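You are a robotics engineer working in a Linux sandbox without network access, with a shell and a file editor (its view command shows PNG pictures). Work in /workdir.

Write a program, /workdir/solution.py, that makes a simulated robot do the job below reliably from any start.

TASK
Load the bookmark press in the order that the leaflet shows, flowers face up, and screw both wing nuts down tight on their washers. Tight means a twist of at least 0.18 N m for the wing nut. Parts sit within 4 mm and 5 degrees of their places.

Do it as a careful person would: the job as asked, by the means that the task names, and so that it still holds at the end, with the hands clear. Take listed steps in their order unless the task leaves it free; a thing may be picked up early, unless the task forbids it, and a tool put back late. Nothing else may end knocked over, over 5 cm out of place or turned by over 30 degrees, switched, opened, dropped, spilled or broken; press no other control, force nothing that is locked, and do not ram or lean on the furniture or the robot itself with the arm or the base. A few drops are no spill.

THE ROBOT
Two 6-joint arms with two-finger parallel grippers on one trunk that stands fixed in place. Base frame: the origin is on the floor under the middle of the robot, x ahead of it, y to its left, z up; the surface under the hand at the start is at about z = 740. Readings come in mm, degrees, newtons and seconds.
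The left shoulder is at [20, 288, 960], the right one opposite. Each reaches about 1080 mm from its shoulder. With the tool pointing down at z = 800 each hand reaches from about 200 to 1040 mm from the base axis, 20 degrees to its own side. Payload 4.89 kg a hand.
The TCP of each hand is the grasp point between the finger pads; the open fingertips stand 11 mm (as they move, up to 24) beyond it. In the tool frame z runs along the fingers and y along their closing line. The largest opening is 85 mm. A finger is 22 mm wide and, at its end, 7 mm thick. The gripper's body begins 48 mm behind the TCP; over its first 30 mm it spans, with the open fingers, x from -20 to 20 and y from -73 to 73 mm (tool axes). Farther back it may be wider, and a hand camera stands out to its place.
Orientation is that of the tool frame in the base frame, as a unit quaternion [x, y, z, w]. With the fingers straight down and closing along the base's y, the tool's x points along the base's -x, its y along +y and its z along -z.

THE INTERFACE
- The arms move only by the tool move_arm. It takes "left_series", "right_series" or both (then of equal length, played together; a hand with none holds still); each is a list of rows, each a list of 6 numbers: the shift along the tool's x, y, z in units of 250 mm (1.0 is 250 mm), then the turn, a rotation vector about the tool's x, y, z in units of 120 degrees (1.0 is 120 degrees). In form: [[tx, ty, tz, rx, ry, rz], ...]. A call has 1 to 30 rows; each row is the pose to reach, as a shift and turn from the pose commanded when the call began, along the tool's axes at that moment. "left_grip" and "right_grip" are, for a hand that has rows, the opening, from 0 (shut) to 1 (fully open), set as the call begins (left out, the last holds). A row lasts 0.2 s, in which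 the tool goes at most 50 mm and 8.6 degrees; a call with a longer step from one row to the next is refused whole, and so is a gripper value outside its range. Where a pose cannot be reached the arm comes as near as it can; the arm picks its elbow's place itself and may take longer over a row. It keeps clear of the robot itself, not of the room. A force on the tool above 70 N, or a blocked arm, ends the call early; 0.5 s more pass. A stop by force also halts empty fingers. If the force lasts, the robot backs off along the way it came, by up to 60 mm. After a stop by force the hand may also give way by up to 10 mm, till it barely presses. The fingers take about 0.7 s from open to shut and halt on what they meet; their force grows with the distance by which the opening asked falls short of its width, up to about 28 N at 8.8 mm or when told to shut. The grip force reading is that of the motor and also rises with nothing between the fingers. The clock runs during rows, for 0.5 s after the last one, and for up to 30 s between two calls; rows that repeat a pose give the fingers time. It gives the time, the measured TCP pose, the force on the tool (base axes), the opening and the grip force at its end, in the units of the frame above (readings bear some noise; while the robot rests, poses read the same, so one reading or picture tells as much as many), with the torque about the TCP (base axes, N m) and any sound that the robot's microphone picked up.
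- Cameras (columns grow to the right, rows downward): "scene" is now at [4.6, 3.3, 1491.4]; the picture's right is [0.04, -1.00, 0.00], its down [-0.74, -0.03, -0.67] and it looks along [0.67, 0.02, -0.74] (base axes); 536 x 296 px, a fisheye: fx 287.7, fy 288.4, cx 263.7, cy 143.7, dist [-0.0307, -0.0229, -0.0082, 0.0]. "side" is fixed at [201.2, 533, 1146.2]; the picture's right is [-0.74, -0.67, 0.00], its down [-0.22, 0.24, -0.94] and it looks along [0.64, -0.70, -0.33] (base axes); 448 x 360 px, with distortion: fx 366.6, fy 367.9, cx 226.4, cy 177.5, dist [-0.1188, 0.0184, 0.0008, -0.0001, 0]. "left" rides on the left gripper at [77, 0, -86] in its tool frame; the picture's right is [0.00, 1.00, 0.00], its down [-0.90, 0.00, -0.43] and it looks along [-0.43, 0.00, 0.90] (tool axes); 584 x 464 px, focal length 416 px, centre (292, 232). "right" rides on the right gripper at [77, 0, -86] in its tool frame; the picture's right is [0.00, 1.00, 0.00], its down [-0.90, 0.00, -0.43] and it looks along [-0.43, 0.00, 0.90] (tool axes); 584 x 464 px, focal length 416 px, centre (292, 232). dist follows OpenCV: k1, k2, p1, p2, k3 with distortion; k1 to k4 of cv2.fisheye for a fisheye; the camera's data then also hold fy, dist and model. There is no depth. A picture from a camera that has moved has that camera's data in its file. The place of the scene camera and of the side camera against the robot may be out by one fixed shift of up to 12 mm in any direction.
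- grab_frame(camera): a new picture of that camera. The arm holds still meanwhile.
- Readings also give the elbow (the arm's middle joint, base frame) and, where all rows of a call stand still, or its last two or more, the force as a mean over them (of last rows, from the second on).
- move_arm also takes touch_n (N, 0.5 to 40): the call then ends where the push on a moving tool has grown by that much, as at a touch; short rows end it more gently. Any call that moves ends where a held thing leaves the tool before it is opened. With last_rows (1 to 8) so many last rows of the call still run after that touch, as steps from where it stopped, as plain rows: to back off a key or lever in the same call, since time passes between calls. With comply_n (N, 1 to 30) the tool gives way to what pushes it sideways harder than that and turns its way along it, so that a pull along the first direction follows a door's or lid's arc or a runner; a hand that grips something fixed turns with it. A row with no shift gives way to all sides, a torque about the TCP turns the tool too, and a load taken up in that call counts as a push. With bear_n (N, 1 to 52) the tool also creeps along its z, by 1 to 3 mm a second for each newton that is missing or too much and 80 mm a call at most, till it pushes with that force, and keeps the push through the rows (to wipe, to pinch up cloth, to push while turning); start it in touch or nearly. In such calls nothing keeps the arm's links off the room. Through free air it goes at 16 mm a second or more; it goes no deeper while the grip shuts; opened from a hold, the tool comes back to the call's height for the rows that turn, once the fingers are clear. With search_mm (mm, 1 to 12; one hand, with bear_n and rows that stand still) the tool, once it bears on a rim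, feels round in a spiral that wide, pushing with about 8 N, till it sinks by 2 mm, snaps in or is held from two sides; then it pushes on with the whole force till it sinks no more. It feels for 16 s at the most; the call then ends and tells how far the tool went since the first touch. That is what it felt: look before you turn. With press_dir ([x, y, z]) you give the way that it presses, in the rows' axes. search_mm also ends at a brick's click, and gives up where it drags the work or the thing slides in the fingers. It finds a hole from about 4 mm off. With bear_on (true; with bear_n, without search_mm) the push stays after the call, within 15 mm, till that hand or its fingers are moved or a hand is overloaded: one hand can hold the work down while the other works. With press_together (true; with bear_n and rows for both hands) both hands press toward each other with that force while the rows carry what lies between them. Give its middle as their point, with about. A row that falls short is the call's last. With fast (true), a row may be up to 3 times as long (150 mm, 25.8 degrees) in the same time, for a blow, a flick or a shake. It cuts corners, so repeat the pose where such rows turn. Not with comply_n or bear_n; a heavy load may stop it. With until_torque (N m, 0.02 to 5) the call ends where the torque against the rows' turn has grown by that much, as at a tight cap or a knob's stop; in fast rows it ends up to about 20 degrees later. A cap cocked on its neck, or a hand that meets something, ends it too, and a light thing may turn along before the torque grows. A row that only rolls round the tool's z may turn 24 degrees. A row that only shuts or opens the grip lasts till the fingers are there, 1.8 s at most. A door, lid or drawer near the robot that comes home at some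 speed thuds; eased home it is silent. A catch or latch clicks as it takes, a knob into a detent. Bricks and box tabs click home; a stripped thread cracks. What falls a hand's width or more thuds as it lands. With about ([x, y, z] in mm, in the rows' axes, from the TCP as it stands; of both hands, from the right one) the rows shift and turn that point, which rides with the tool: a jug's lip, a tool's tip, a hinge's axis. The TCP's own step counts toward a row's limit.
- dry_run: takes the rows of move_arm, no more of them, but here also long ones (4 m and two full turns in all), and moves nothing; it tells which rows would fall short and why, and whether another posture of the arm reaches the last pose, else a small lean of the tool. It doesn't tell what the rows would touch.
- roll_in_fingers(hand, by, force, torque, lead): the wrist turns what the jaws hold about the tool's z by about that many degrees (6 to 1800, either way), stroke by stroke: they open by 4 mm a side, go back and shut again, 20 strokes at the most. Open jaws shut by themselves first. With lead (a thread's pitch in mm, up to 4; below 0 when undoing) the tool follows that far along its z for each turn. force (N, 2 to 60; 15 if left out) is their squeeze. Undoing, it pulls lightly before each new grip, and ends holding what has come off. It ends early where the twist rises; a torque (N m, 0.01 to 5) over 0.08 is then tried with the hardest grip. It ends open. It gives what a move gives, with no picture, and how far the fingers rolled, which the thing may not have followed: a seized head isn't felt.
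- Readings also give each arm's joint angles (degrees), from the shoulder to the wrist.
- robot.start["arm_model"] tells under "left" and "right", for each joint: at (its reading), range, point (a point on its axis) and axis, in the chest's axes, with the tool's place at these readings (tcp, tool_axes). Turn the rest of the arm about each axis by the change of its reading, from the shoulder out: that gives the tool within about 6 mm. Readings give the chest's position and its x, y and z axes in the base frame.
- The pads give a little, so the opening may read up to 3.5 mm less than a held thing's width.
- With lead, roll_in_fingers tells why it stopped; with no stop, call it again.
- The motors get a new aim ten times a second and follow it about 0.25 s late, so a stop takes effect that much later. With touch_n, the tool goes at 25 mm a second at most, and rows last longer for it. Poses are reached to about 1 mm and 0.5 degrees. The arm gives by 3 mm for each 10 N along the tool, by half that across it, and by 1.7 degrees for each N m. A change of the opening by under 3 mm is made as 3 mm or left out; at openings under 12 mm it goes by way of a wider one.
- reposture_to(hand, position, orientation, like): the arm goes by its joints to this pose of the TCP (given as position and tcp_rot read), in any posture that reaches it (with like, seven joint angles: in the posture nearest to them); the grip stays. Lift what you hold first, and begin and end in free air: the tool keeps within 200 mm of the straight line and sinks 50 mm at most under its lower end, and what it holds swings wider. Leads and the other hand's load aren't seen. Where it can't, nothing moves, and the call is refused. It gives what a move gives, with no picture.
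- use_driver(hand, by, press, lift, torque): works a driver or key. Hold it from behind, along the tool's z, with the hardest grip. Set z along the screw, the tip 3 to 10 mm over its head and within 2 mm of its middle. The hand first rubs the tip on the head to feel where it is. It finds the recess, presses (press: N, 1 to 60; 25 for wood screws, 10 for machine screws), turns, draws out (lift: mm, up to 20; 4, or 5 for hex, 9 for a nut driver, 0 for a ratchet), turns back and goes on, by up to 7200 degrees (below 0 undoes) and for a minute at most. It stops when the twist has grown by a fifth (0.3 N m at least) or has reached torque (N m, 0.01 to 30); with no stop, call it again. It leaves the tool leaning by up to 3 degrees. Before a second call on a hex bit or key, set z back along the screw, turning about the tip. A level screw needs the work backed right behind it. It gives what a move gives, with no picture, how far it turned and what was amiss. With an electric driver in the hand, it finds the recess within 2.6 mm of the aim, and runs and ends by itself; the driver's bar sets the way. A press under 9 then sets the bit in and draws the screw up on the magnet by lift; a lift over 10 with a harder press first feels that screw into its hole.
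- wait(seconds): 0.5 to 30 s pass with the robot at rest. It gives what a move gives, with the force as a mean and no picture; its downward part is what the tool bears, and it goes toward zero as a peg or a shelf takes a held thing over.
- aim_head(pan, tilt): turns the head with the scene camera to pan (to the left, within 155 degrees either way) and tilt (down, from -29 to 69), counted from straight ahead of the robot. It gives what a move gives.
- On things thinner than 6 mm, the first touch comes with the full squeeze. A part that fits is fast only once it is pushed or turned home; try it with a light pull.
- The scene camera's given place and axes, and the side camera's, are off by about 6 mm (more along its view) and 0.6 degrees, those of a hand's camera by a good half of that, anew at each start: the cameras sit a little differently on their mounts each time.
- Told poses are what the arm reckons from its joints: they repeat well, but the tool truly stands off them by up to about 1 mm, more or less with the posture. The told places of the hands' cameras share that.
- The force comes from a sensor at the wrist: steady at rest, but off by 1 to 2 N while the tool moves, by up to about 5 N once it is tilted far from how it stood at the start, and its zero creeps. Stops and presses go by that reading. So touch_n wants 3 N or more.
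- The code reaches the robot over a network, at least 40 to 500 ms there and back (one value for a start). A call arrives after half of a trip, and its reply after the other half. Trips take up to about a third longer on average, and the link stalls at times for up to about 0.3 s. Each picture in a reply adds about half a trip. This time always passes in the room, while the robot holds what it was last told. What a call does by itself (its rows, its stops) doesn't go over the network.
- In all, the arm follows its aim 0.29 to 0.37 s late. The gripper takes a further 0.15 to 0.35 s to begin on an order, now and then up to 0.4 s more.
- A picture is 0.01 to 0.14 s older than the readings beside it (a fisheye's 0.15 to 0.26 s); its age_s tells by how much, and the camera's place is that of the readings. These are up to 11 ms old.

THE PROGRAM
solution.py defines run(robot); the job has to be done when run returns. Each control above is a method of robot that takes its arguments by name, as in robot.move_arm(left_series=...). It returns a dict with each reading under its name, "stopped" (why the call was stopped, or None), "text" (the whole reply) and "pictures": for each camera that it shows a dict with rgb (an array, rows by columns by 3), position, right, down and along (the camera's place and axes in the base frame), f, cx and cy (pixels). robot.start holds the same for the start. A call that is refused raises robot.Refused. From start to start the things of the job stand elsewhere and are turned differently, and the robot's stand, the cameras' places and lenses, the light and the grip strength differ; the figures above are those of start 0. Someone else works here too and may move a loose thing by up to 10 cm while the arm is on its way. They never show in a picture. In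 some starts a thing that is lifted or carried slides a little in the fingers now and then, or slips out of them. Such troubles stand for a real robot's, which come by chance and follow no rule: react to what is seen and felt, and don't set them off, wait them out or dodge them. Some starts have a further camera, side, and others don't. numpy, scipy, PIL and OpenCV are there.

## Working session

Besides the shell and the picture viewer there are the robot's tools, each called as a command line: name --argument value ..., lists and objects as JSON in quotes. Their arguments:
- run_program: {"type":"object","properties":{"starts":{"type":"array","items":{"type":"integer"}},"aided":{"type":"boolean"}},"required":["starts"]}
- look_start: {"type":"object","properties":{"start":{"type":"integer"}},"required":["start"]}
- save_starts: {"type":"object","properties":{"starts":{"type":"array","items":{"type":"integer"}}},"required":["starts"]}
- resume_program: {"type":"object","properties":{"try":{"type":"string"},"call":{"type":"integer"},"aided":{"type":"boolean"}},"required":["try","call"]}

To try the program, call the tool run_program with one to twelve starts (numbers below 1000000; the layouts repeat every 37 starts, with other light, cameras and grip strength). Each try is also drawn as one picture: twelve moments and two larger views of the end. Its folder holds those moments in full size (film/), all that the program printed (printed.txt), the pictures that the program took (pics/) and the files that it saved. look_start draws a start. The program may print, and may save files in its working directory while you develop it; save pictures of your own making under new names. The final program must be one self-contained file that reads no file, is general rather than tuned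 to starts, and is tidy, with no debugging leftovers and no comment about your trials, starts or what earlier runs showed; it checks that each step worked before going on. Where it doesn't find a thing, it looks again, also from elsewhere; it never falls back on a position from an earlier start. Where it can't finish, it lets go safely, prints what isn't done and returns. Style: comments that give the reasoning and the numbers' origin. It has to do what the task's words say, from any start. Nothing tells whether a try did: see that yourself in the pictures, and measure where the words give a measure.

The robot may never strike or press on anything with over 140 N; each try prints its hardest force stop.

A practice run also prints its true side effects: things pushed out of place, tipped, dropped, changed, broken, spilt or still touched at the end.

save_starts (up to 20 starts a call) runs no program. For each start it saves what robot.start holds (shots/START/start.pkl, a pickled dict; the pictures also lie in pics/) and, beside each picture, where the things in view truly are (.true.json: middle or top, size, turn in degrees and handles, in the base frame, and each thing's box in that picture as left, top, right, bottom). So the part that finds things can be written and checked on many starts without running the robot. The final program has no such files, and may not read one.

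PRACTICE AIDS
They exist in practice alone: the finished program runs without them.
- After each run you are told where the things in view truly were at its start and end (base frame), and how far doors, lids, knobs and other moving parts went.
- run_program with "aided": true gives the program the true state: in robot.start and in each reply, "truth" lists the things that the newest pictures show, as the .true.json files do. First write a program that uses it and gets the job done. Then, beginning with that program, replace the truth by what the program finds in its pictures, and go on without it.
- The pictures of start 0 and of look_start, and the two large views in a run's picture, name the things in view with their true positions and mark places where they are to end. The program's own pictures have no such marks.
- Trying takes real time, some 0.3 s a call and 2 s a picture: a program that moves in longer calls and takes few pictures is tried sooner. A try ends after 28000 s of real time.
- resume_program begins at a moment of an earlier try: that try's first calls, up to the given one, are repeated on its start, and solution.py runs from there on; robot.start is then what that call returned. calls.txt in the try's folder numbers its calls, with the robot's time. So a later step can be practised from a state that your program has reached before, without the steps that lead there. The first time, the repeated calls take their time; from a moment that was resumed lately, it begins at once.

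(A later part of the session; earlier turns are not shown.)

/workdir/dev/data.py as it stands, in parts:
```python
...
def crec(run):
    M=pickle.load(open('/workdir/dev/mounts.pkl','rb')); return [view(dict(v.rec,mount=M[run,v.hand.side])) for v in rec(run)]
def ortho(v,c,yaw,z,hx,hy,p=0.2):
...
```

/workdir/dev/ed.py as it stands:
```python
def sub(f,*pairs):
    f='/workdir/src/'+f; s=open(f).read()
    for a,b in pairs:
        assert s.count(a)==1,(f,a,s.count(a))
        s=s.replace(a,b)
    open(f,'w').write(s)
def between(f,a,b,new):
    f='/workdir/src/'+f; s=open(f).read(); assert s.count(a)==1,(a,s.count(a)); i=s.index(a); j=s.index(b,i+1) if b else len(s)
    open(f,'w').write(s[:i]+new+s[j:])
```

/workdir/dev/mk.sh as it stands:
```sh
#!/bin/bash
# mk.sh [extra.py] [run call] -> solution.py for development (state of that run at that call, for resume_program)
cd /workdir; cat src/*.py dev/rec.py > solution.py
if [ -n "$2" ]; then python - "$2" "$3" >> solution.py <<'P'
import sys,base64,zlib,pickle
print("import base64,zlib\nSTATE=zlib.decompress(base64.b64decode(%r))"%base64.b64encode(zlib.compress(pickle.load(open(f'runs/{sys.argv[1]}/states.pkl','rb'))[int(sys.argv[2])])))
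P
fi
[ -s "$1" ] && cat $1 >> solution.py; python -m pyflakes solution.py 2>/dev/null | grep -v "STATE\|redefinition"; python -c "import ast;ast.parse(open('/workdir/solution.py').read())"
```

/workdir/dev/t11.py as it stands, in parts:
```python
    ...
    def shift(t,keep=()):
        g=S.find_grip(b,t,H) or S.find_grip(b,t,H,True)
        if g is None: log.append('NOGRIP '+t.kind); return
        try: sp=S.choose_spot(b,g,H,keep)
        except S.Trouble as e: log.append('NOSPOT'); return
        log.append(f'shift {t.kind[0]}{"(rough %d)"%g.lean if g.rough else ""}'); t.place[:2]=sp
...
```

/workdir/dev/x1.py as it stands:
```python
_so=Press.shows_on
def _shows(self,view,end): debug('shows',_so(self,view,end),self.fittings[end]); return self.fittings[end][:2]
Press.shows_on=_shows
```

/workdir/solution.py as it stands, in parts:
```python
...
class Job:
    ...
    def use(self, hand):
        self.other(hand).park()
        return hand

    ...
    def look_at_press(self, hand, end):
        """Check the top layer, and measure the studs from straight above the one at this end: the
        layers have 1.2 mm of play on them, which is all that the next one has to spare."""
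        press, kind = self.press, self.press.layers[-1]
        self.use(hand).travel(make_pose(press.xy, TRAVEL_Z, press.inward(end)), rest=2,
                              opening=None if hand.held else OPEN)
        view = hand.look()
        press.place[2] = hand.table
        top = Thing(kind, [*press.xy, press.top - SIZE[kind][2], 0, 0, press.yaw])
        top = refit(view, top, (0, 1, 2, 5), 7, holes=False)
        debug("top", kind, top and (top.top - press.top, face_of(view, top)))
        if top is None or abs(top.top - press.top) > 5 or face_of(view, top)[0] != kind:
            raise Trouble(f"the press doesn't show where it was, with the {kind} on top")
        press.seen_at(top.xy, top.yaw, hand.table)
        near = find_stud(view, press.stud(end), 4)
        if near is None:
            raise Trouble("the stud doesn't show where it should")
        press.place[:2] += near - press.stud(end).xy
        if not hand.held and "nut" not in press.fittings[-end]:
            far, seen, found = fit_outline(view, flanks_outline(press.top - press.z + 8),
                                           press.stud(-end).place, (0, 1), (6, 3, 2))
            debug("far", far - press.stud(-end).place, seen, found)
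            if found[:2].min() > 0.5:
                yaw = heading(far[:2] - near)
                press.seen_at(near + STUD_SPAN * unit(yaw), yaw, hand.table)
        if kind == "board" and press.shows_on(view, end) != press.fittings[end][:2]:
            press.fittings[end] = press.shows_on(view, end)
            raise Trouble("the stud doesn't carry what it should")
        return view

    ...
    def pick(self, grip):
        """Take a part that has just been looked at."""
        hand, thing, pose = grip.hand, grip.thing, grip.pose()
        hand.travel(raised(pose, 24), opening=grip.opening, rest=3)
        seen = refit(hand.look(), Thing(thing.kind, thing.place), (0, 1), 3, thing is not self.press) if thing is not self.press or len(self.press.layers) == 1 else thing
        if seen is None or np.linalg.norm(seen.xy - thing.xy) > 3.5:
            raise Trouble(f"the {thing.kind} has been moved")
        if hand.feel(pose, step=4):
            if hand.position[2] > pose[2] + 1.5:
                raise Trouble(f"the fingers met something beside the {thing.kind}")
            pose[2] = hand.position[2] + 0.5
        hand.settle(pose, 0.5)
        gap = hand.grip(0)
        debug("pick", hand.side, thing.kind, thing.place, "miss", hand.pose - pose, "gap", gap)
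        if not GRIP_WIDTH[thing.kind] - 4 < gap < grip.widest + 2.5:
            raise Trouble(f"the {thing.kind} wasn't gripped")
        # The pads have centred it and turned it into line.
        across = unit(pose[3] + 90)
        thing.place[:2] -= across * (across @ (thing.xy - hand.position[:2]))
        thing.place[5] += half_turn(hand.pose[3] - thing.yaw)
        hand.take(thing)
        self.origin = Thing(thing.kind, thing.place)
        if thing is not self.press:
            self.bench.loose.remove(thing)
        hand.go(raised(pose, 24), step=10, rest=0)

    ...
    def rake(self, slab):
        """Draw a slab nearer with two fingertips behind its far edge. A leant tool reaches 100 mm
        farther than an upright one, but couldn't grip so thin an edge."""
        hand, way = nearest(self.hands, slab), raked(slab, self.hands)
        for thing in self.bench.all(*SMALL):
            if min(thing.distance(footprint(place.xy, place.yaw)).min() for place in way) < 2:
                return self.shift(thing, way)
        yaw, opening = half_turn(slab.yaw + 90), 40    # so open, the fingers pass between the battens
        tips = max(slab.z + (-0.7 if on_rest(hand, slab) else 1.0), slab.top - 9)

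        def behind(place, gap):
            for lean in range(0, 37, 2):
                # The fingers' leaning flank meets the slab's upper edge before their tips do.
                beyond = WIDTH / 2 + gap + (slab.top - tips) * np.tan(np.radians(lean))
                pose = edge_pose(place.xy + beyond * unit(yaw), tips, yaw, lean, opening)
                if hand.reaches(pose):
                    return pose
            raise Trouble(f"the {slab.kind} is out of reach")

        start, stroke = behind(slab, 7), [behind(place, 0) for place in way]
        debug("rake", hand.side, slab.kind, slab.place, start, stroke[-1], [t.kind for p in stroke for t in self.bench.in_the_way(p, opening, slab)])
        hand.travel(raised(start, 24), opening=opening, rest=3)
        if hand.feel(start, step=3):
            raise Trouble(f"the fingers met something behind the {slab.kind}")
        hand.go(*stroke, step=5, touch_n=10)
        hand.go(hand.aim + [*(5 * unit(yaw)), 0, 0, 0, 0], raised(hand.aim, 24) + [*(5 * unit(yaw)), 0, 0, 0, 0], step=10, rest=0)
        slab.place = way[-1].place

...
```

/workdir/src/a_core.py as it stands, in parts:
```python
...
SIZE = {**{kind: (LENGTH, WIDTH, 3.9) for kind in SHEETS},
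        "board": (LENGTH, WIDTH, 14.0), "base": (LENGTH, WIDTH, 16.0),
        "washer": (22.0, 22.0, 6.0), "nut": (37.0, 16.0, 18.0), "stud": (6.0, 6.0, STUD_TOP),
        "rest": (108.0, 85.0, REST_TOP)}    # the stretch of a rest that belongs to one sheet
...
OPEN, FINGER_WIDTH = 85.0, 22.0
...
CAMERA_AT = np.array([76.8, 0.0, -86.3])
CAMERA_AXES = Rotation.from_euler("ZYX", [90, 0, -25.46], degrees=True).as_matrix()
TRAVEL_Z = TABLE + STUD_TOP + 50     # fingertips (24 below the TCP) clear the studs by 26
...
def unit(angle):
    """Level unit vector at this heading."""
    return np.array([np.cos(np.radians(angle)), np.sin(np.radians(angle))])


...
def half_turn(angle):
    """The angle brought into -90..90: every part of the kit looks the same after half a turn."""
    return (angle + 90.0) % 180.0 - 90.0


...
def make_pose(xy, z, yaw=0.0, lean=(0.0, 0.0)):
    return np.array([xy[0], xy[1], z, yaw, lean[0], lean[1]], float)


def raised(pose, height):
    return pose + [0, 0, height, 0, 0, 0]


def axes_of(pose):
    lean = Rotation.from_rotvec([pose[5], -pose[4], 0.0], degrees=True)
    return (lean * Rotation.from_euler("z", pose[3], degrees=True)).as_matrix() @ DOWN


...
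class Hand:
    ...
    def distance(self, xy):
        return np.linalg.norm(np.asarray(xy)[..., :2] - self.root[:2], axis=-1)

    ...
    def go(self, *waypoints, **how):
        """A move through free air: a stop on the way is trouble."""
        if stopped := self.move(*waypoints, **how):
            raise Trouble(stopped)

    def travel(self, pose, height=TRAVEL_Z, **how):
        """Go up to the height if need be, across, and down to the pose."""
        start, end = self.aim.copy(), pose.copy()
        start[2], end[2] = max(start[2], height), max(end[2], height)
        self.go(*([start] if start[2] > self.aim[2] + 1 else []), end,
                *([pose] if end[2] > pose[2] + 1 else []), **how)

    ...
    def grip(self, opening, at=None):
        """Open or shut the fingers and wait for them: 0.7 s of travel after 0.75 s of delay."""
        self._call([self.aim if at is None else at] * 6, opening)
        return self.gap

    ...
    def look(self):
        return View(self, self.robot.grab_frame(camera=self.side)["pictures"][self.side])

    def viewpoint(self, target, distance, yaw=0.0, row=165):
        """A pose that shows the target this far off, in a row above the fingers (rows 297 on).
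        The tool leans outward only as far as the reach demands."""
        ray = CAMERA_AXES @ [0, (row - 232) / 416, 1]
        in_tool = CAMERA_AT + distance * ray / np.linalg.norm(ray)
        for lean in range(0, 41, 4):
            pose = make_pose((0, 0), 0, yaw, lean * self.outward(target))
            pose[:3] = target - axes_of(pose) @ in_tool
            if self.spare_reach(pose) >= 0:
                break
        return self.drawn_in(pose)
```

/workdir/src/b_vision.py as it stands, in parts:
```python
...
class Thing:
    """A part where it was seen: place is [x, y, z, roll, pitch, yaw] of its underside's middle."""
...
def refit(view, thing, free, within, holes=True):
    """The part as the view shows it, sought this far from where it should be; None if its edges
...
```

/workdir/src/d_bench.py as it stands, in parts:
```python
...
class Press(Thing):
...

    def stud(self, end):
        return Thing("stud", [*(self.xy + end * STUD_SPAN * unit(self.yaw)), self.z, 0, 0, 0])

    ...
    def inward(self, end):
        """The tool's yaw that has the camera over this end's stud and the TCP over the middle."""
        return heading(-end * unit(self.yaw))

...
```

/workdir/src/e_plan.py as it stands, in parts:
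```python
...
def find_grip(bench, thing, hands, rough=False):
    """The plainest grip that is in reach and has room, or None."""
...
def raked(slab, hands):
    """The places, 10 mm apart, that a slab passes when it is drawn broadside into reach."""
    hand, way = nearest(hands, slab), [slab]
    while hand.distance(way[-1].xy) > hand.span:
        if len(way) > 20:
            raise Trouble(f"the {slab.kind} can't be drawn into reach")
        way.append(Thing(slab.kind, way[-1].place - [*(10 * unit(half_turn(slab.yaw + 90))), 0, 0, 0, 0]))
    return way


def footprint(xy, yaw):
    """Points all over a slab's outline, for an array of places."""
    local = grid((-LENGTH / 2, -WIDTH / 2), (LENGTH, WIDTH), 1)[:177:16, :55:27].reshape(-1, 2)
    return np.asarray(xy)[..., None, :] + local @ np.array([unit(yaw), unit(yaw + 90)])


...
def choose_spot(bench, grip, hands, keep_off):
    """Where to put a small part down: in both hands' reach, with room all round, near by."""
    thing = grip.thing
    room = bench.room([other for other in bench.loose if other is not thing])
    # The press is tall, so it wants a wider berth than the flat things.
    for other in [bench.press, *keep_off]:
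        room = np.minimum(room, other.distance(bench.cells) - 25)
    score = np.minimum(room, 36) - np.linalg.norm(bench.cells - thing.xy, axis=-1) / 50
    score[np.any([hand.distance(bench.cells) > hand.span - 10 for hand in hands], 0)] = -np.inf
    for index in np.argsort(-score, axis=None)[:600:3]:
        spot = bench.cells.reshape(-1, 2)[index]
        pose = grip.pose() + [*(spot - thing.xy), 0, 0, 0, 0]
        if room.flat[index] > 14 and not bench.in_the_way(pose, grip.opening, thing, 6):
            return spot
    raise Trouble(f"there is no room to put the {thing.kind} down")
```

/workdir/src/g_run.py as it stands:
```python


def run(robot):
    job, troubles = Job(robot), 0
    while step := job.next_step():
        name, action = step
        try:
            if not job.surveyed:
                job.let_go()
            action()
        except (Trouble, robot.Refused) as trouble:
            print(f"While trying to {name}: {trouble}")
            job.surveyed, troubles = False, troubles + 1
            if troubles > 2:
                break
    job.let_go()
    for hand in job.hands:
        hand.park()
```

View /workdir/start0/pics/000_scene.png

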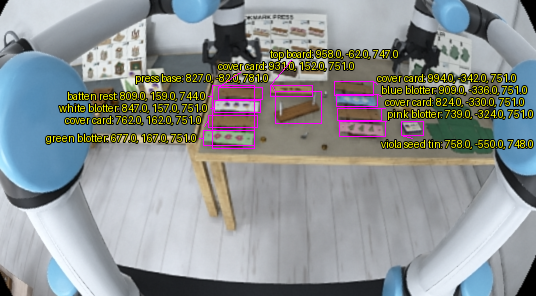

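```bash
cd /workdir; cat > /tmp/e.py <<'E'
import sys; sys.path.insert(0,'/workdir/dev')
from ed import *
sub('a_core.py',('''    def viewpoint(self, target''','''    def camera_over(self, xy, z, yaw):
        """The upright pose at height z that has the camera straight above a place."""
        pose = make_pose(xy, z, yaw)
        pose[:2] -= (axes_of(pose) @ (CAMERA_AT + CAMERA_AXES @ self.mount_error[:3]))[:2]
        return pose

    def viewpoint(self, target'''))
sub('f_job.py',('''        self.use(hand).travel(make_pose(press.xy, TRAVEL_Z, press.inward(end)), rest=2,
                              opening=None if hand.held else OPEN)
''','''        pose = hand.camera_over(press.stud(end).xy, TRAVEL_Z, press.inward(end))
        self.use(hand).travel(pose, rest=2, opening=None if hand.held else OPEN)
'''),
('''        seen = refit(hand.look(), Thing(thing.kind, thing.place), (0, 1), 3, thing is not self.press) if thing is not self.press or len(self.press.layers) == 1 else thing
        if seen is None or np.linalg.norm(seen.xy - thing.xy) > 3.5:
''','''        uppermost = self.press.top_layer() if thing is self.press else thing
        seen = refit(hand.look(), uppermost, (0, 1), 3, holes=thing is not self.press)
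        if seen is None or np.linalg.norm(seen.xy - thing.xy) > 3.5:
'''),
('''        top = Thing(kind, [*press.xy, press.top - SIZE[kind][2], 0, 0, press.yaw])
        top = refit(view, top, (0, 1, 2, 5), 7, holes=False)
''','''        top = refit(view, press.top_layer(), (0, 1, 2, 5), 7, holes=False)
'''),
('''            if min(thing.distance(footprint(place.xy, place.yaw)).min() for place in way) < 2:
                return self.shift(thing, way)
''','''            met = min(thing.distance(footprint(place.xy, place.yaw)).min() for place in way) < 2
            # One that lies too near the slab to be gripped is pushed along.
            if met and find_grip(self.bench, thing, self.hands, rough=True):
                return self.shift(thing, way)
'''),
('''        hand.go(hand.aim + [*(5 * unit(yaw)), 0, 0, 0, 0], raised(hand.aim, 24) + [*(5 * unit(yaw)), 0, 0, 0, 0], step=10, rest=0)
''','''        clear = shifted(hand.aim, 5 * unit(yaw))
        hand.go(clear, raised(clear, 24), step=10, rest=0)
'''))
sub('a_core.py',('''def axes_of(pose):''','''def shifted(pose, way):
    return pose + [way[0], way[1], 0, 0, 0, 0]


def axes_of(pose):'''))
sub('e_plan.py',('''        way.append(Thing(slab.kind, way[-1].place - [*(10 * unit(half_turn(slab.yaw + 90))), 0, 0, 0, 0]))
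''','''        way.append(Thing(slab.kind, shifted(way[-1].place, -10 * unit(half_turn(slab.yaw + 90)))))
'''),('''grip.pose() + [*(spot - thing.xy), 0, 0, 0, 0]''','''shifted(grip.pose(), spot - thing.xy)'''))
sub('d_bench.py',('''    def stud(self, end):''','''    def top_layer(self):
        kind = self.layers[-1]
        return Thing(kind, [*self.xy, self.top - SIZE[kind][2], 0, 0, self.yaw])

    def stud(self, end):'''))
sub('g_run.py',('troubles > 2','troubles > 4'))
E
python /tmp/e.py; dev/mk.sh dev/x1.py; grep STEP runs/015_start0/log.txt; grep STEP runs/015_start4/log.txt
```

```text
   >> STEP 0 look over the table
   >> STEP 50 read the leaflet
   >> STEP 53 bring the press within both hands' reach
   >> STEP 57 look over the table
   >> STEP 77 bring the press within both hands' reach
   >> STEP 97 look over the table
   >> STEP 117 bring the press within both hands' reach
   >> STEP 129 put on layer 1 (white)
   >> STEP 153 put on layer 2 (card)
   >> STEP 180 put on layer 3 (pink)
   >> STEP 208 put on layer 4 (card)
   >> STEP 0 look over the table
   >> STEP 50 read the leaflet
   >> STEP 53 bring the press within both hands' reach
   >> STEP 65 put on layer 1 (white)
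   >> STEP 90 put on layer 2 (card)
   >> STEP 115 put on layer 3 (pink)
   >> STEP 137 put on layer 4 (card)
   >> STEP 155 look over the table
   >> STEP 178 put on layer 4 (card)
   >> STEP 196 look over the table
   >> STEP 219 put on layer 4 (card)
   >> STEP 255 put on layer 5 (blue)
   >> STEP 283 put on layer 6 (card)
   >> STEP 302 put on layer 7 (green)
```

run_program --starts '[0,4]' --aided true

```text
start 0: the program ran to its end; ended at 960 s after 457 calls; force stops 0; side effects: none; picture: runs/016_start0/film.png
truly, at the start (base frame, mm): press base middle [827.0, -82.0, 781.0], turned -63.0 degrees; white blotter middle [847.0, 157.0, 751.0], turned -92.0 degrees; cover card middle [931.0, 152.0, 751.0], turned -94.0 degrees; pink blotter middle [739.0, -324.0, 751.0], turned -95.0 degrees; cover card middle [824.0, -330.0, 751.0], turned -93.0 degrees; blue blotter middle [909.0, -336.0, 751.0], turned -93.0 degrees; cover card middle [994.0, -342.0, 751.0], turned -95.0 degrees; green blotter middle [677.0, 167.0, 751.0], turned -94.0 degrees; cover card middle [762.0, 162.0, 751.0], turned -92.0 degrees; top board middle [958.0, -62.0, 747.0], turned -91.0 degrees; thick washer middle [677.0, 44.0, 743.0], turned 7.0 degrees; thick washer middle [649.0, -171.0, 743.0], turned 60.0 degrees; wing nut middle [695.0, -102.0, 749.0], turned -49.0 degrees; wing nut middle [933.0, -206.0, 749.0], turned 165.0 degrees; batten rest middle [809.0, 159.0, 744.0], turned -93.0 degrees; viola seed tin middle [758.0, -550.0, 748.0], turned -82.0 degrees
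truly, at the end (base frame, mm): press base middle [768.0, -80.0, 781.0], turned -90.0 degrees; white blotter middle [769.0, -80.0, 758.0], turned -90.0 degrees; cover card middle [768.0, -79.0, 777.0], turned -90.0 degrees; pink blotter middle [768.0, -80.0, 766.0], turned -90.0 degrees; cover card middle [768.0, -80.0, 770.0], turned -90.0 degrees; blue blotter middle [768.0, -80.0, 773.0], turned -90.0 degrees; cover card middle [768.0, -81.0, 785.0], turned -90.0 degrees; green blotter middle [769.0, -79.0, 781.0], turned -90.0 degrees; cover card middle [768.0, -80.0, 762.0], turned -90.0 degrees; top board middle [768.0, -80.0, 794.0], turned -90.0 degrees; thick washer middle [768.0, -7.0, 804.0], turned -53.0 degrees; thick washer middle [768.0, -153.0, 804.0], turned 105.0 degrees; wing nut middle [768.0, -153.0, 822.0], turned -111.0 degrees; wing nut middle [933.0, -206.0, 749.0], turned 165.0 degrees; batten rest middle [871.0, -333.0, 744.0], turned -94.0 degrees; batten rest middle [809.0, 159.0, 744.0], turned -93.0 degrees
truly, parts that move: green mailer left inner wall turns from 90 (shut) to 0 (open) degrees: 0 at the start, 0 to 0 on the way, 0 at the end
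The leaflet's order: base, white, card, pink, card, blue, card, green, card, board
While trying to put on layer 3 (pink): the pink has been moved
While trying to put on layer 4 (card): the card has been moved
Traceback (most recent call last):
  File "solution.py", line 1657, in run
    try: _run(Logged(robot))
         ~~~~^^^^^^^^^^^^^^^
  File "solution.py", line 1597, in run
    action()
    ~~~~~~^^
  File "solution.py", line 1586, in <lambda>
    return "tighten a wing nut", lambda: self.tighten(end)
                                         ~~~~~~~~~~~~^^^^^
  File "solution.py", line 1514, in tighten
    hand = self.hands[press.stud(end).xy[1] < press.xy[1]]
           ~~~~~~~~~~^^^^^^^^^^^^^^^^^^^^^^^^^^^^^^^^^^^^^
TypeError: list indices must be integers or slices, not numpy.bool
end board {1: ['washer', 'nut'], -1: ['washer']}

start 4: the program ran to its end; ended at 767 s after 401 calls; force stops 0; side effects: none; picture: runs/016_start4/film.png
truly, at the start (base frame, mm): press base middle [894.0, -89.0, 781.0], turned -89.0 degrees; white blotter middle [913.0, 163.0, 751.0], turned -82.0 degrees; cover card middle [998.0, 172.0, 751.0], turned -84.0 degrees; pink blotter middle [713.0, -378.0, 751.0], turned -81.0 degrees; cover card middle [796.0, -363.0, 751.0], turned -79.0 degrees; blue blotter middle [880.0, -347.0, 751.0], turned -79.0 degrees; cover card middle [964.0, -332.0, 751.0], turned -81.0 degrees; green blotter middle [744.0, 143.0, 751.0], turned -84.0 degrees; cover card middle [829.0, 153.0, 751.0], turned -82.0 degrees; top board middle [1020.0, -128.0, 747.0], turned -89.0 degrees; thick washer middle [892.0, -210.0, 743.0], turned 52.0 degrees; thick washer middle [679.0, 44.0, 743.0], turned -170.0 degrees;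 wing nut middle [795.0, -45.0, 749.0], turned 121.0 degrees; wing nut middle [699.0, -12.0, 749.0], turned -46.0 degrees; batten rest middle [876.0, 158.0, 744.0], turned -83.0 degrees
truly, at the end (base frame, mm): press base middle [732.0, -164.0, 781.0], turned -90.0 degrees; white blotter middle [732.0, -164.0, 758.0], turned -91.0 degrees; cover card middle [732.0, -164.0, 785.0], turned -90.0 degrees; pink blotter middle [732.0, -164.0, 766.0], turned -90.0 degrees; cover card middle [731.0, -163.0, 762.0], turned -90.0 degrees; blue blotter middle [732.0, -163.0, 773.0], turned -91.0 degrees; cover card middle [731.0, -164.0, 777.0], turned -90.0 degrees; green blotter middle [732.0, -164.0, 781.0], turned -90.0 degrees; cover card middle [732.0, -164.0, 770.0], turned -90.0 degrees; top board middle [1020.0, -128.0, 747.0], turned -89.0 degrees; thick washer middle [828.0, -11.0, 743.0], turned 51.0 degrees; thick washer middle [679.0, 44.0, 743.0], turned -170.0 degrees; wing nut middle [795.0, -45.0, 749.0], turned 121.0 degrees; wing nut middle [699.0, -12.0, 749.0], turned -46.0 degrees; viola seed tin middle [808.0, -550.0, 748.0], turned -82.0 degrees; green mailer left front ear middle [715.0, -747.0, 741.0], turned to -0.0 degrees (shut 90.0, open 0.0)
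truly, parts that move: green mailer left front ear turns from 90 (shut) to 0 (open) degrees: -0 at the start, -0 to -0 on the way, -0 at the end; green mailer left inner wall turns from 90 (shut) to 0 (open) degrees: 0 at the start, 0 to 0 on the way, 0 at the end
The leaflet's order: base, white, card, pink, card, blue, card, green, card, board
While trying to put on layer 9 (board): the board is out of reach
While trying to put on layer 9 (board): the board is out of reach
While trying to put on layer 9 (board): the board is out of reach
While trying to put on layer 9 (board): the board is out of reach
While trying to put on layer 9 (board): the board is out of reach
end card {1: [], -1: []}
```

```bash
cd /workdir; grep -n ">>" runs/016_start0/log.txt | grep -v "view " | cut -c1-210 | sed -n 1,200p
```

```text
1:   >> STEP 0 look over the table
52:   >> cal left 739.8000000000001 [ 0.2   0.73  1.76 -0.18 -0.35 -0.03] 0.166692258520233
103:   >> cal right 740.9000000000001 [-3.21 -1.98 -0.49  0.27  0.08  0.09] 0.135620953481212
104:   >> stock [827.39 -82.12 739.8    0.     0.   -63.05] base [('white', 846, 156), ('pink', 739, -324), ('blue', 908, -336), ('green', 676, 166), ('card', 931, 151), ('card', 761, 161), ('card', 993, -342),
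105:   >> STEP 50 read the leaflet
112:   >> STEP 53 bring the press within both hands' reach
113:   >> site [768.  -80.  739.8   0.    0.   90. ] [('nut', array([ 695.21, -102.57]))]
122:   >> refit nut 1.5 [-0.02  0.    0.    0.    0.    0.  ] [1. 1. 1.] [1.   1.   0.95]
129:   >> pick right nut [ 695.46 -102.29  740.9     0.      0.    -48.82] miss [-0.26  0.29  0.45 -0.11 -0.05 -0.1 ] gap 15.7
144:   >> refit base 1.5 [-0.99  0.83  1.44  0.    0.    0.08] [1. 1. 1. 0.] [1.  1.  0.9]
145:   >> top base (1.4448248518124274, ('base', False))
146:   >> stud [ 0.6 -1.6] [ 0.59 -1.6 ] [1.   0.35] 1.1
147:   >> far [ 0.28 -0.11  0.    0.    0.    0.  ] [1. 1. 1.] [0.62 1.   0.85]
152:   >> refit base 1.5 [-0.12  0.67  0.    0.    0.    0.  ] [1. 1. 1. 0.] [1.  1.  0.9]
167:   >> pick right base [827.08 -82.84 740.9    0.     0.   -62.89] miss [-0.18 -0.26 -0.1  -0.04  0.26 -0.02] gap 54.1
178:   >> STEP 81 put on layer 1 (white)
185:   >> refit base 1.5 [-1.1   1.8   1.54  0.    0.   -0.12] [0.98 0.98 1.   0.  ] [1.  1.  0.9]
186:   >> top base (1.5448026677171356, ('base', False))
187:   >> stud [ 0.  -1.6] [-0.04 -1.5 ] [1.  0.4] 1.05
188:   >> far [ 0.27 -0.15  0.    0.    0.    0.  ] [1. 1. 1.] [1.   1.   0.65]
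197:   >> refit white 1.5 [0.18 0.04 0.   0.   0.   0.  ] [0.98 0.98 0.   1.   1.   1.  ] [1.  1.  1.  0.5 1. ]
212:   >> pick left white [846.5  156.64 748.8    0.     0.    87.62] miss [-0.2   0.46  0.1  -0.13 -0.16  0.  ] gap 54.1
221:   >> refit white 1.5 [-0.14  0.6   0.12  0.    0.31 -0.02] [0.66 0.66 0.   0.   1.   0.  ] [0.93 1.   0.5 ]
222:   >> stud [0. 0.] [ 0.09 -0.04] [1.   0.55] 1.02
231:   >> refit white 1.5 [ 0.06 -0.21 -0.01  0.   -0.14  0.  ] [0.66 0.66 0.   0.   1.   0.  ] [1. 1. 1.]
232:   >> in False 0.31838388299538517 [-0.13  0.12  0.22]
235:   >> lower [ 0.38  0.2  -0.32 -0.13  0.18  0.07] [0.13 0.27 0.62]
240:   >> STEP 106 put on layer 2 (card)
245:   >> refit white 1.5 [ 0.02  0.38  1.49  0.    0.   -0.17] [1.   0.98 1.   0.  ] [1.  1.  0.9]
246:   >> top white (1.4890716550003162, ('white', True))
247:   >> stud [-0.4 -0.6] [-0.25 -0.69] [1.  0.5] 0.77
248:   >> far [ 0.11 -0.34  0.    0.    0.    0.  ] [1. 1. 1.] [1.   0.88 0.65]
257:   >> refit card 1.5 [ 0.44 -0.12  0.    0.    0.    0.  ] [0.98 0.98 0.   1.   1.   1.  ] [1.   1.   1.   0.75 1.  ]
272:   >> pick left card [761.3  161.75 748.8    0.     0.    87.62] miss [-0.6  -0.85  0.3   0.27 -0.16  0.17] gap 54.1
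289:   >> refit card 1.5 [ 0.02 -0.15 -0.22  0.    0.03  0.1 ] [0.66 0.66 0.   0.   1.   0.  ] [1.   0.93 0.85]
290:   >> stud [-0.2  0.2] [-0.1   0.23] [0.86 0.6 ] 0.89
305:   >> refit card 1.5 [-0.01  0.01  0.06  0.    0.1  -0.11] [0.66 0.66 0.   0.   1.   0.  ] [1.   1.   0.95]
306:   >> in False 0.28423120841126687 [0.09 0.01 0.46]
309:   >> lower [-0.15  0.13  0.47  0.12  0.06 -0.08] [ 0.08 -0.02  0.42]
314:   >> STEP 137 put on layer 3 (pink)
321:   >> refit card 1.5 [ 0.79 -2.09  2.25  0.    0.    0.1 ] [1.   0.98 0.   1.  ] [0.77 1.   0.9 ]
322:   >> top card (2.2493894672606984, ('card', False))
323:   >> stud [0.2 2.2] [0.31 2.1 ] [1.   0.65] 1.0
324:   >> far [-0.16 -0.05  0.    0.    0.    0.  ] [1. 1. 1.] [1.  1.  0.9]
333:   >> refit pink 1.5 [ 0.4 -0.3  0.   0.   0.   0. ] [1. 1. 1. 0. 1. 1.] [1.  1.  1.  1.  0.2]
334:   >> refit pink 3 [ 0.4 -0.3  0.   0.   0.   0. ] [1. 1. 1. 0. 1. 1.] [1.   1.   1.   1.   0.25]
335:   >> STEP 144 look over the table
376:   >> stock [766.18 -80.24 739.8    0.     0.   -90.06] card [('pink', 739, -324), ('blue', 908, -336), ('green', 676, 166), ('card', 931, 151), ('card', 993, -341), ('card', 824, -330), ('board', 956, -62)
377:   >> STEP 164 put on layer 3 (pink)
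382:   >> refit card 1.5 [ 1.63 -0.53  0.83  0.    0.    0.03] [1. 1. 0. 1.] [0.8 1.  0.9]
383:   >> top card (0.8261882181087685, ('card', False))
384:   >> stud [0.4 1. ] [0.49 0.87] [1.  0.8] 1.01
385:   >> far [-0.14 -0.09  0.    0.    0.    0.  ] [1. 1. 1.] [1.   1.   0.95]
394:   >> refit pink 1.5 [ 0.19 -0.15  0.    0.    0.    0.  ] [1. 1. 1. 0. 1. 1.] [1.  1.  1.  1.  0.4]
401:   >> pick right pink [ 739.58 -325.14  749.9     0.      0.     85.17] miss [ 0.12  0.24  0.3  -0.12  0.    0.  ] gap 54.1
418:   >> refit pink 1.5 [ 0.05  0.44 -0.12  0.    0.28  0.03] [0.66 0.66 0.   0.   0.   1.  ] [1.  1.  0.7]
419:   >> stud [0.2 0.2] [0.13 0.2 ] [1.   0.95] 0.95
434:   >> refit pink 1.5 [-0.    0.1   0.01  0.    0.01  0.1 ] [0.66 0.66 0.   0.   0.   1.  ] [1.   1.   0.65]
435:   >> in False 0.20986650918111033 [0.68 0.44 0.18]
438:   >> lower [-0.19 -0.18 -0.37 -0.29  0.   -0.09] [ 0.66  0.7  -0.25]
443:   >> STEP 191 put on layer 4 (card)
448:   >> refit pink 1.5 [-0.15 -1.34  0.91  0.    0.    0.16] [1. 1. 0. 1.] [1.  1.  0.9]
449:   >> top pink (0.9074562567702742, ('pink', True))
450:   >> stud [0.  1.2] [-0.06  1.19] [0.93 0.8 ] 0.94
451:   >> far [ 0.55 -0.21  0.    0.    0.    0.  ] [1. 1. 1.] [1.  1.  0.9]
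460:   >> refit card 1.5 [ 0.1 -0.1  0.   0.   0.   0. ] [1. 1. 1. 0. 1. 1.] [1.  1.  1.  1.  0.3]
461:   >> refit card 3 [ 0.11 -0.11  0.    0.    0.    0.  ] [1. 1. 1. 0. 1. 1.] [1.  1.  1.  1.  0.3]
462:   >> STEP 197 look over the table
503:   >> stock [767.86 -80.43 739.8    0.     0.   -89.93] pink [('blue', 908, -336), ('green', 676, 166), ('card', 931, 151), ('card', 993, -342), ('card', 824, -330), ('board', 956, -62), ('washer', 676, 43)
504:   >> STEP 217 put on layer 4 (card)
509:   >> refit pink 1.5 [ 0.23 -0.76  0.76  0.    0.    0.12] [1. 1. 0. 1.] [1.  1.  0.9]
510:   >> top pink (0.7599733929392869, ('pink', True))
511:   >> stud [0.  1.2] [-0.04  1.11] [0.93 0.6 ] 0.95
512:   >> far [ 0.53 -0.34  0.    0.    0.    0.  ] [1. 1. 1.] [1.  1.  0.9]
521:   >> refit card 1.5 [0.3  0.23 0.   0.   0.   0.  ] [1. 1. 1. 0. 1. 1.] [1.  1.  1.  1.  0.3]
522:   >> refit card 3 [0.3  0.23 0.   0.   0.   0.  ] [1. 1. 1. 0. 1. 1.] [1.   1.   1.   1.   0.35]
529:   >> pick right card [ 824.36 -331.    749.9     0.      0.     87.14] miss [0.14 0.   0.4  0.1  0.08 0.08] gap 54.1
546:   >> refit card 1.5 [ 0.16  0.24 -0.25  0.    0.18 -0.03] [0.66 0.66 0.   0.   0.   1.  ] [1.   1.   0.55]
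547:   >> stud [0.  0.2] [0.04 0.07] [1.  0.9] 1.02
562:   >> refit card 1.5 [-0.02  0.02 -0.01  0.   -0.03  0.  ] [0.66 0.66 0.   0.   0.   1.  ] [1.   1.   0.55]
563:   >> in False 0.06376902254201242 [ 0.77  0.85 -0.19]
566:   >> lower [ 0.37 -0.15 -0.34  0.11  0.12  0.23] [ 0.53  0.53 -0.07]
571:   >> STEP 244 put on layer 5 (blue)
576:   >> refit card 1.5 [ 0.08 -0.4   0.92  0.    0.    0.17] [1. 1. 0. 1.] [1.  1.  0.9]
577:   >> top card (0.9185994400871778, ('card', False))
578:   >> stud [-0.2  0.4] [-0.24  0.43] [1.  0.9] 1.0
579:   >> far [0.45 0.06 0.   0.   0.   0.  ] [1. 1. 1.] [1.  1.  0.9]
588:   >> refit blue 1.5 [0.41 0.08 0.   0.   0.   0.  ] [1. 1. 1. 0. 1. 1.] [1.  1.  1.  1.  0.6]
597:   >> pick right blue [ 909.08 -336.66  749.9     0.      0.     87.18] miss [-0.08  0.06 -0.8   0.07 -0.4   0.25] gap 54.1
610:   >> refit blue 1.5 [-0.05  0.55 -0.07  0.    0.36 -0.07] [0.66 0.64 0.   0.   0.   1.  ] [1.  1.  0.5]
611:   >> stud [0.  0.2] [0.01 0.15] [0.96 1.  ] 1.13
626:   >> refit blue 1.5 [ 0.01  0.03 -0.    0.    0.01  0.02] [0.66 0.66 0.   0.   0.   1.  ] [1.   1.   0.95]
627:   >> in False 0.06279030999059063 [ 0.7   0.3  -0.19]
630:   >> lower [ 0.1   0.2   0.   -0.16  0.07 -0.2 ] [ 0.57  0.58 -0.39]
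635:   >> STEP 270 put on layer 6 (card)
642:   >> refit blue 1.5 [-1.04  0.44  1.45  0.    0.   -0.32] [0.98 0.98 1.   0.  ] [1.  1.  0.9]
643:   >> top blue (1.4535242047370502, ('blue', True))
644:   >> stud [-0.4 -1. ] [-0.48 -0.56] [0.82 0.55] 0.92
645:   >> far [0.92 0.07 0.   0.   0.   0.  ] [1. 1. 1.] [1.  1.  0.6]
654:   >> refit card 1.5 [0.3  0.43 0.   0.   0.   0.  ] [0.98 0.98 0.   1.   1.   1.  ] [1.  1.  1.  0.9 1. ]
669:   >> pick left card [931.01 151.5  748.8    0.     0.    85.6 ] miss [-0.41 -0.2  -0.5   0.1   0.    0.  ] gap 54.1
680:   >> refit card 1.5 [ 0.11  0.4  -0.31  0.    0.09 -0.03] [0.66 0.66 0.   0.   1.   0.  ] [1.  1.  0.9]
681:   >> stud [0.2 0.6] [0.26 0.6 ] [0.96 0.65] 1.11
696:   >> refit card 1.5 [ 0.    0.07 -0.03  0.   -0.05  0.09] [0.66 0.66 0.   0.   1.   0.  ] [1. 1. 1.]
697:   >> in False 0.20566641777606282 [ 0.18 -0.17 -0.15]
700:   >> lower [-0.24  0.44  0.14  0.02  0.06  0.12] [ 0.22 -0.13  0.14]
705:   >> STEP 299 put on layer 7 (green)
710:   >> refit card 1.5 [-0.18  0.79  0.58  0.    0.    0.12] [0.98 0.98 1.   0.  ] [1.  1.  0.9]
711:   >> top card (0.5764135511893755, ('card', False))
712:   >> stud [ 0.4 -0.8] [ 0.49 -0.68] [1.   0.65] 1.02
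713:   >> far [-0.34  0.07  0.    0.    0.    0.  ] [1. 1. 1.] [1.   1.   0.65]
722:   >> refit green 1.5 [0.27 0.04 0.   0.   0.   0.  ] [0.98 0.98 0.   1.   1.   1.  ] [1.   1.   1.   0.65 0.95]
733:   >> pick left green [676.47 166.7  748.8    0.     0.    85.6 ] miss [ 0.03 -0.1  -0.4   0.11 -0.08 -0.08] gap 54.1
750:   >> refit green 1.5 [-0.03  0.24 -0.02  0.    0.32 -0.14] [0.66 0.66 0.   0.   1.   0.  ] [1.  1.  0.6]
751:   >> stud [0.  0.4] [0.07 0.42] [0.93 0.65] 1.06
766:   >> refit green 1.5 [ 0.03 -0.26  0.02  0.   -0.09 -0.02] [0.66 0.66 0.   0.   1.   0.  ] [1.   1.   0.95]
767:   >> in False 0.31745872775665424 [-0.01 -0.13 -0.22]
774:   >> lower [ 0.13  0.27  6.64  0.09 -0.04  0.09] [ 0.1 -0.1  0.7]
779:   >> STEP 330 put on layer 8 (card)
786:   >> refit green 1.5 [2.07 0.55 0.45 0.   0.   0.13] [1. 1. 0. 1.] [1.  1.  0.9]
787:   >> top green (0.446623745339366, ('green', True))
788:   >> stud [-1.4 -0.4] [-1.29 -0.42] [1.   0.65] 1.0
789:   >> far [ 0.28 -0.42  0.    0.    0.    0.  ] [1. 1. 1.] [0.94 1.   0.9 ]
794:   >> rake right card [ 993.68 -342.42  749.9     0.      0.     85.17] [1033.26 -345.76  773.76   -4.83   15.94   -1.35] [ 989.78 -342.09  772.63   -4.83    5.98   -0.51] []
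803:   >> STEP 339 put on layer 8 (card)
808:   >> refit green 1.5 [1.27 0.45 0.54 0.   0.   0.1 ] [1. 1. 0. 1.] [1.   1.   0.85]
809:   >> top green (0.5362535890001254, ('green', True))
810:   >> stud [-1.4 -0.6] [-1.43 -0.51] [1.   0.75] 0.99
811:   >> far [ 0.38 -0.27  0.    0.    0.    0.  ] [1. 1. 1.] [1.  1.  0.9]
820:   >> refit card 1.5 [ 0.59 -0.02  0.    0.    0.    0.  ] [1. 1. 1. 0. 1. 1.] [1.  1.  1.  1.  0.6]
829:   >> pick right card [ 953.09 -338.46  749.9     0.      0.     85.19] miss [-0.09  0.06  0.1   0.19  0.01  0.16] gap 54.1
846:   >> refit card 1.5 [ 0.15  0.47 -0.1   0.    0.37 -0.19] [0.66 0.66 0.   0.   0.   1.  ] [1.  1.  0.6]
847:   >> stud [0. 0.] [0.02 0.03] [1.   0.85] 0.99
862:   >> refit card 1.5 [ 0.02  0.18 -0.06  0.   -0.01  0.02] [0.66 0.66 0.   0.   0.   1.  ] [1.   1.   0.55]
863:   >> in False 0.21573309588401665 [0.4  0.47 0.23]
866:   >> lower [ 0.09 -0.36  0.13  0.12 -0.12 -0.03] [0.73 0.31 0.37]
871:   >> STEP 367 put on layer 9 (board)
876:   >> refit card 1.5 [-0.17 -0.9   0.29  0.    0.    0.22] [0.98 0.98 0.   1.  ] [0.84 1.   0.9 ]
877:   >> top card (0.2928080206846744, ('card', False))
878:   >> stud [0. 1.] [-0.   0.9] [1.  0.9] 1.02
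879:   >> far [ 0.48 -0.16  0.    0.    0.    0.  ] [1. 1. 1.] [1.  1.  0.9]
884:   >> rake right board [958.28 -62.12 740.9    0.     0.   -90.56] [996.74 -62.5  770.86  -0.56  26.    -0.26] [924.83 -61.79 769.33  -0.56   6.    -0.06] []
893:   >> STEP 375 put on layer 9 (board)
898:   >> refit card 1.5 [-0.46 -0.97  0.18  0.    0.    0.23] [0.98 0.98 0.   1.  ] [0.91 1.   0.9 ]
899:   >> top card (0.1777698070425231, ('card', False))
900:   >> stud [-0.2  1. ] [-0.05  0.84] [1.   0.95] 0.99
901:   >> far [ 0.63 -0.27  0.    0.    0.    0.  ] [1. 1. 1.] [1.   1.   0.95]
910:   >> refit board 1.5 [0.26 0.75 0.   0.   0.   0.  ] [1. 1. 0. 0. 1. 1.] [0.82 1.   1.   0.9 ]
917:   >> pick right board [888.4  -62.44 740.9    0.     0.   -90.49] miss [-0.    0.14  0.3   0.09 -0.33 -0.32] gap 54.1
926:   >> refit board 1.5 [ 0.07  0.86  0.6   0.   -0.24 -0.16] [0.59 0.61 0.   0.   1.   0.  ] [1. 1. 1.]
927:   >> stud [0.  0.2] [-0.01  0.17] [0.96 0.95] 1.06
934:   >> refit board 1.5 [-0.    0.    0.02  0.    0.01  0.07] [0.59 0.61 0.   0.   1.   0.  ] [1.   1.   0.95]
935:   >> in False 0.11782681956514325 [ 0.53  0.7  -1.14]
938:   >> lower [ 0.34 -0.09  0.64  0.03 -0.14  0.04] [0.87 0.18 0.11]
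943:   >> STEP 394 put on a washer
952:   >> refit washer 1.5 [0.41 0.01 0.   0.   0.   0.  ] [1.] [1.]
963:   >> pick right washer [ 649.17 -172.15  740.9     0.      0.      0.  ] miss [-0.97  0.35 -0.   -0.32  0.09  0.13] gap 21.6
970:   >> refit board 1.5 [-0.13 -1.97  1.52  0.    0.    0.06] [0.61 0.59 0.   0.7 ] [1.   1.   0.86]
971:   >> top board (1.5240171941685503, ('board', True))
972:   >> stud [0. 2.] [0.07 1.89] [1.  0.6] 1.05
973:   >> on stud [-0.22 -0.21 -0.2 ] 0.0 (45, 0.09255317)
974:   >> shows [] []
975:   >> refit washer 1.5 [0.01 0.27 0.   0.   0.   0.  ] [0.58] [0.86]
990:   >> start False -7.7016685726785 [ 0.38  0.27 -0.02]
993:   >> lower [ 0.33 -0.19  0.15 -0.   -0.05 -0.1 ] [ 0.64  0.49 -0.28]
998:   >> STEP 416 put on a washer
1009:   >> refit washer 1.5 [-0.97  0.61  0.    0.    0.    0.  ] [1.] [0.79]
1016:   >> pick left washer [677.25  43.73 739.8    0.     0.     0.  ] miss [ 0.15 -0.23 -0.2   0.3   0.2   0.3 ] gap 21.6
1023:   >> refit board 1.5 [-0.92  1.24  1.12  0.    0.   -0.11] [0.57 0.57 0.7  0.  ] [1.   1.   0.86]
1024:   >> top board (1.1228067260542502, ('board', True))
1025:   >> stud [ 0.  -0.8] [ 0.13 -0.89] [1.  0.8] 1.08
1026:   >> on stud [-0.21 -0.2  -0.19] 0.0 (-90, 0.07700271)
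1027:   >> shows [] []
1028:   >> refit washer 1.5 [0.29 0.63 0.   0.   0.   0.  ] [0.58] [0.61]
1039:   >> start False -7.199916966878959 [0.03 0.34 0.03]
1042:   >> lower [-0.22  0.07  0.13  0.   -0.03  0.01] [0.56 0.09 0.47]
1047:   >> STEP 435 put on a wing nut
1058:   >> refit nut 1.5 [-0.16  0.06  0.    0.    0.    0.  ] [1. 1. 1.] [1.   1.   0.85]
1065:   >> pick right nut [ 678.01 -104.5   740.9     0.      0.    -48.65] miss [0.09 0.1  0.35 0.35 0.41 0.07] gap 15.7
1072:   >> refit board 1.5 [ 0.81 -2.33  1.41  0.    0.    0.14] [0.64 0.59 0.   0.5 ] [1.  1.  0.5]
1073:   >> top board (1.4056161237331253, ('board', True))
1074:   >> stud [-0.2  2. ] [0.06 2.  ] [1.   0.75] 1.06
1075:   >> on stud [-1.01 -0.99 -0.97] 0.0 (-54, 0.13018104)
1076:   >> shows ['washer'] ['washer']
1077:   >> refit nut 1.5 [-0.03 -0.26  0.    0.    0.   -0.73] [1.   0.58 1.  ] [1.   0.86 0.65]
1092:   >> start True -7.099647940630916 [-0.64  0.1   0.84]
1101:   >> STEP 457 tighten a wing nut
```

View /workdir/runs/016_start0/film.png

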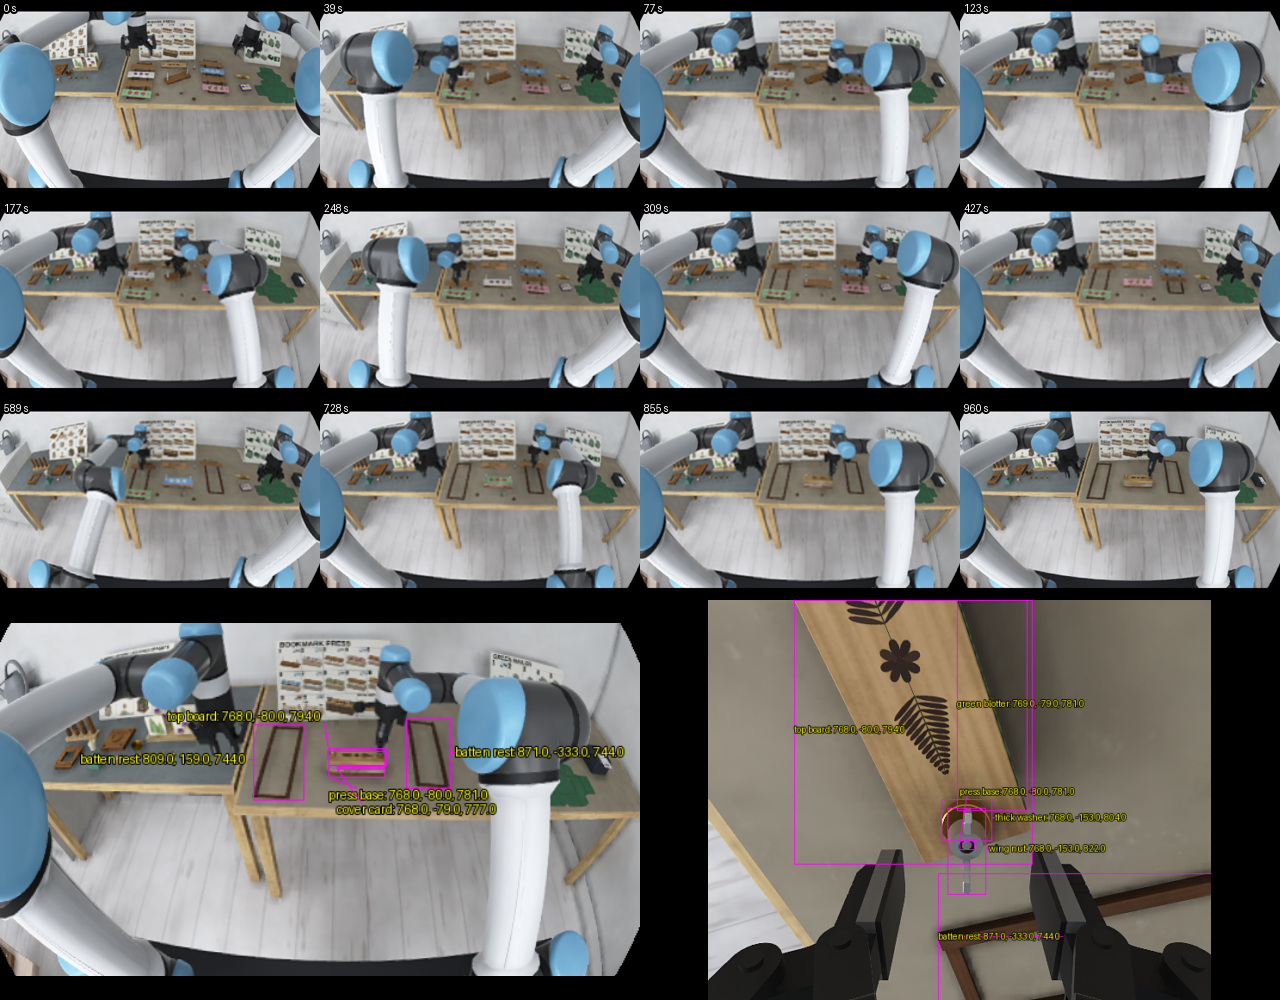

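```bash
cd /workdir; cat dev/t11.py; cat dev/truth.py | head -30
```

```text
# planner on the true layouts
from data import *
from truth import things
import time
def setup(s):
    class R: start=pickle.load(open(f'/workdir/shots/{s}/start.pkl','rb'))
    job=S.Job(R); b=job.bench
    for t in things(s):
        k=KIND.get(t['name'])
        if not k: continue
        th=S.Thing(k,[*t['centre'][:2],749 if k in S.SHEETS else 740,0,0,t.get('yaw',0)])
        if k=='base': job.press.place=th.place
        else: b.loose.append(th)
    b.rests=[S.Thing('rest',[*x.xy,740,0,0,x.yaw]) for x in b.all(*S.SHEETS)]
    b.free=(b.cells[...,0]>606)&(b.cells[...,0]<1080)&(b.cells[...,1]<max(x.xy[1] for x in b.rests)+100)&(b.cells[...,1]>min(x.xy[1] for x in b.rests)-100)
    return job
def draw(im,t,col,th=1):
    c=t.corners()[[0,2,6,4],:2]; cv2.polylines(im,[np.int32(np.c_[300-c[:,1],1100-c[:,0]]*0.5)],True,col,th)
ims=[]
for s in range(37):
    job=setup(s); b=job.bench; H=job.hands; im=np.full((260,450,3),255,np.uint8); cv2.putText(im,str(s),(5,20),0,.7,(0,0,0))
    for t in b.loose+[job.press]: draw(im,t,(170,170,170))
    log=[]; t0=time.time()
    def shift(t,keep=()):
        g=S.find_grip(b,t,H) or S.find_grip(b,t,H,True)
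        if g is None: log.append('NOGRIP '+t.kind); return
        try: sp=S.choose_spot(b,g,H,keep)
        except S.Trouble as e: log.append('NOSPOT'); return
        log.append(f'shift {t.kind[0]}{"(rough %d)"%g.lean if g.rough else ""}'); t.place[:2]=sp
    if not S.well_sited(b,H):
        try: site,way=S.choose_site(b,H)
        except S.Trouble as e: print(s,e); continue
        for t in way: shift(t,[site])
        if S.find_grip(b,job.press,H) is None: log.append('BASEBLOCKED')
        job.press.place=site.place; log.append('site %s'%site.place[[0,1,5]].astype(int)); 
        if not S.well_sited(b,H): log.append('STILLBAD')
    draw(im,job.press,(200,0,0),2)
    for kind in 'white card pink card blue card green card board'.split():
        h,t=min(S.itertools.product(H,b.all(kind)),key=lambda p:p[0].distance(p[1].xy))
        if h.distance(t.xy)>h.span+6:
            way=S.raked(t,H); log.append(f'rake {kind[0]}{h.side[0]}{len(way)*10-10}')
            for o in b.loose:
                if o is not t and min(o.distance(S.footprint(p.xy,p.yaw)).min() for p in way)<2:
                    if o.kind in S.SMALL: shift(o,way)
                    else: log.append('RAKEHIT '+o.kind)
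            t.place=way[-1].place; draw(im,t,(0,0,200))
        if S.find_grip(b,t,[h]) is None: log.append('BLOCKED '+kind)
        b.loose.remove(t); job.press.layers.append(kind)
    for t in b.all(*S.SMALL):
        if S.find_grip(b,t,H) is None: shift(t); log.append('late')
        if S.find_grip(b,t,H) is None: log.append('STUCK')
        draw(im,t,(0,150,0),2)
    print(s,'; '.join(log),'%.1fs'%(time.time()-t0)); ims.append(im)
show(ims[:36],6,0.7)
import json,pickle,numpy as np
def things(s):
    th={}
    for c in ['scene','left','right','side']:
        try: d=json.load(open(f'/workdir/shots/{s}/pics/000_{c}.true.json'))
        except: continue
        for x in d['things']: th[(x['name'],tuple(x['centre']))]=x
    return [th[k] for k in sorted(th)]
```

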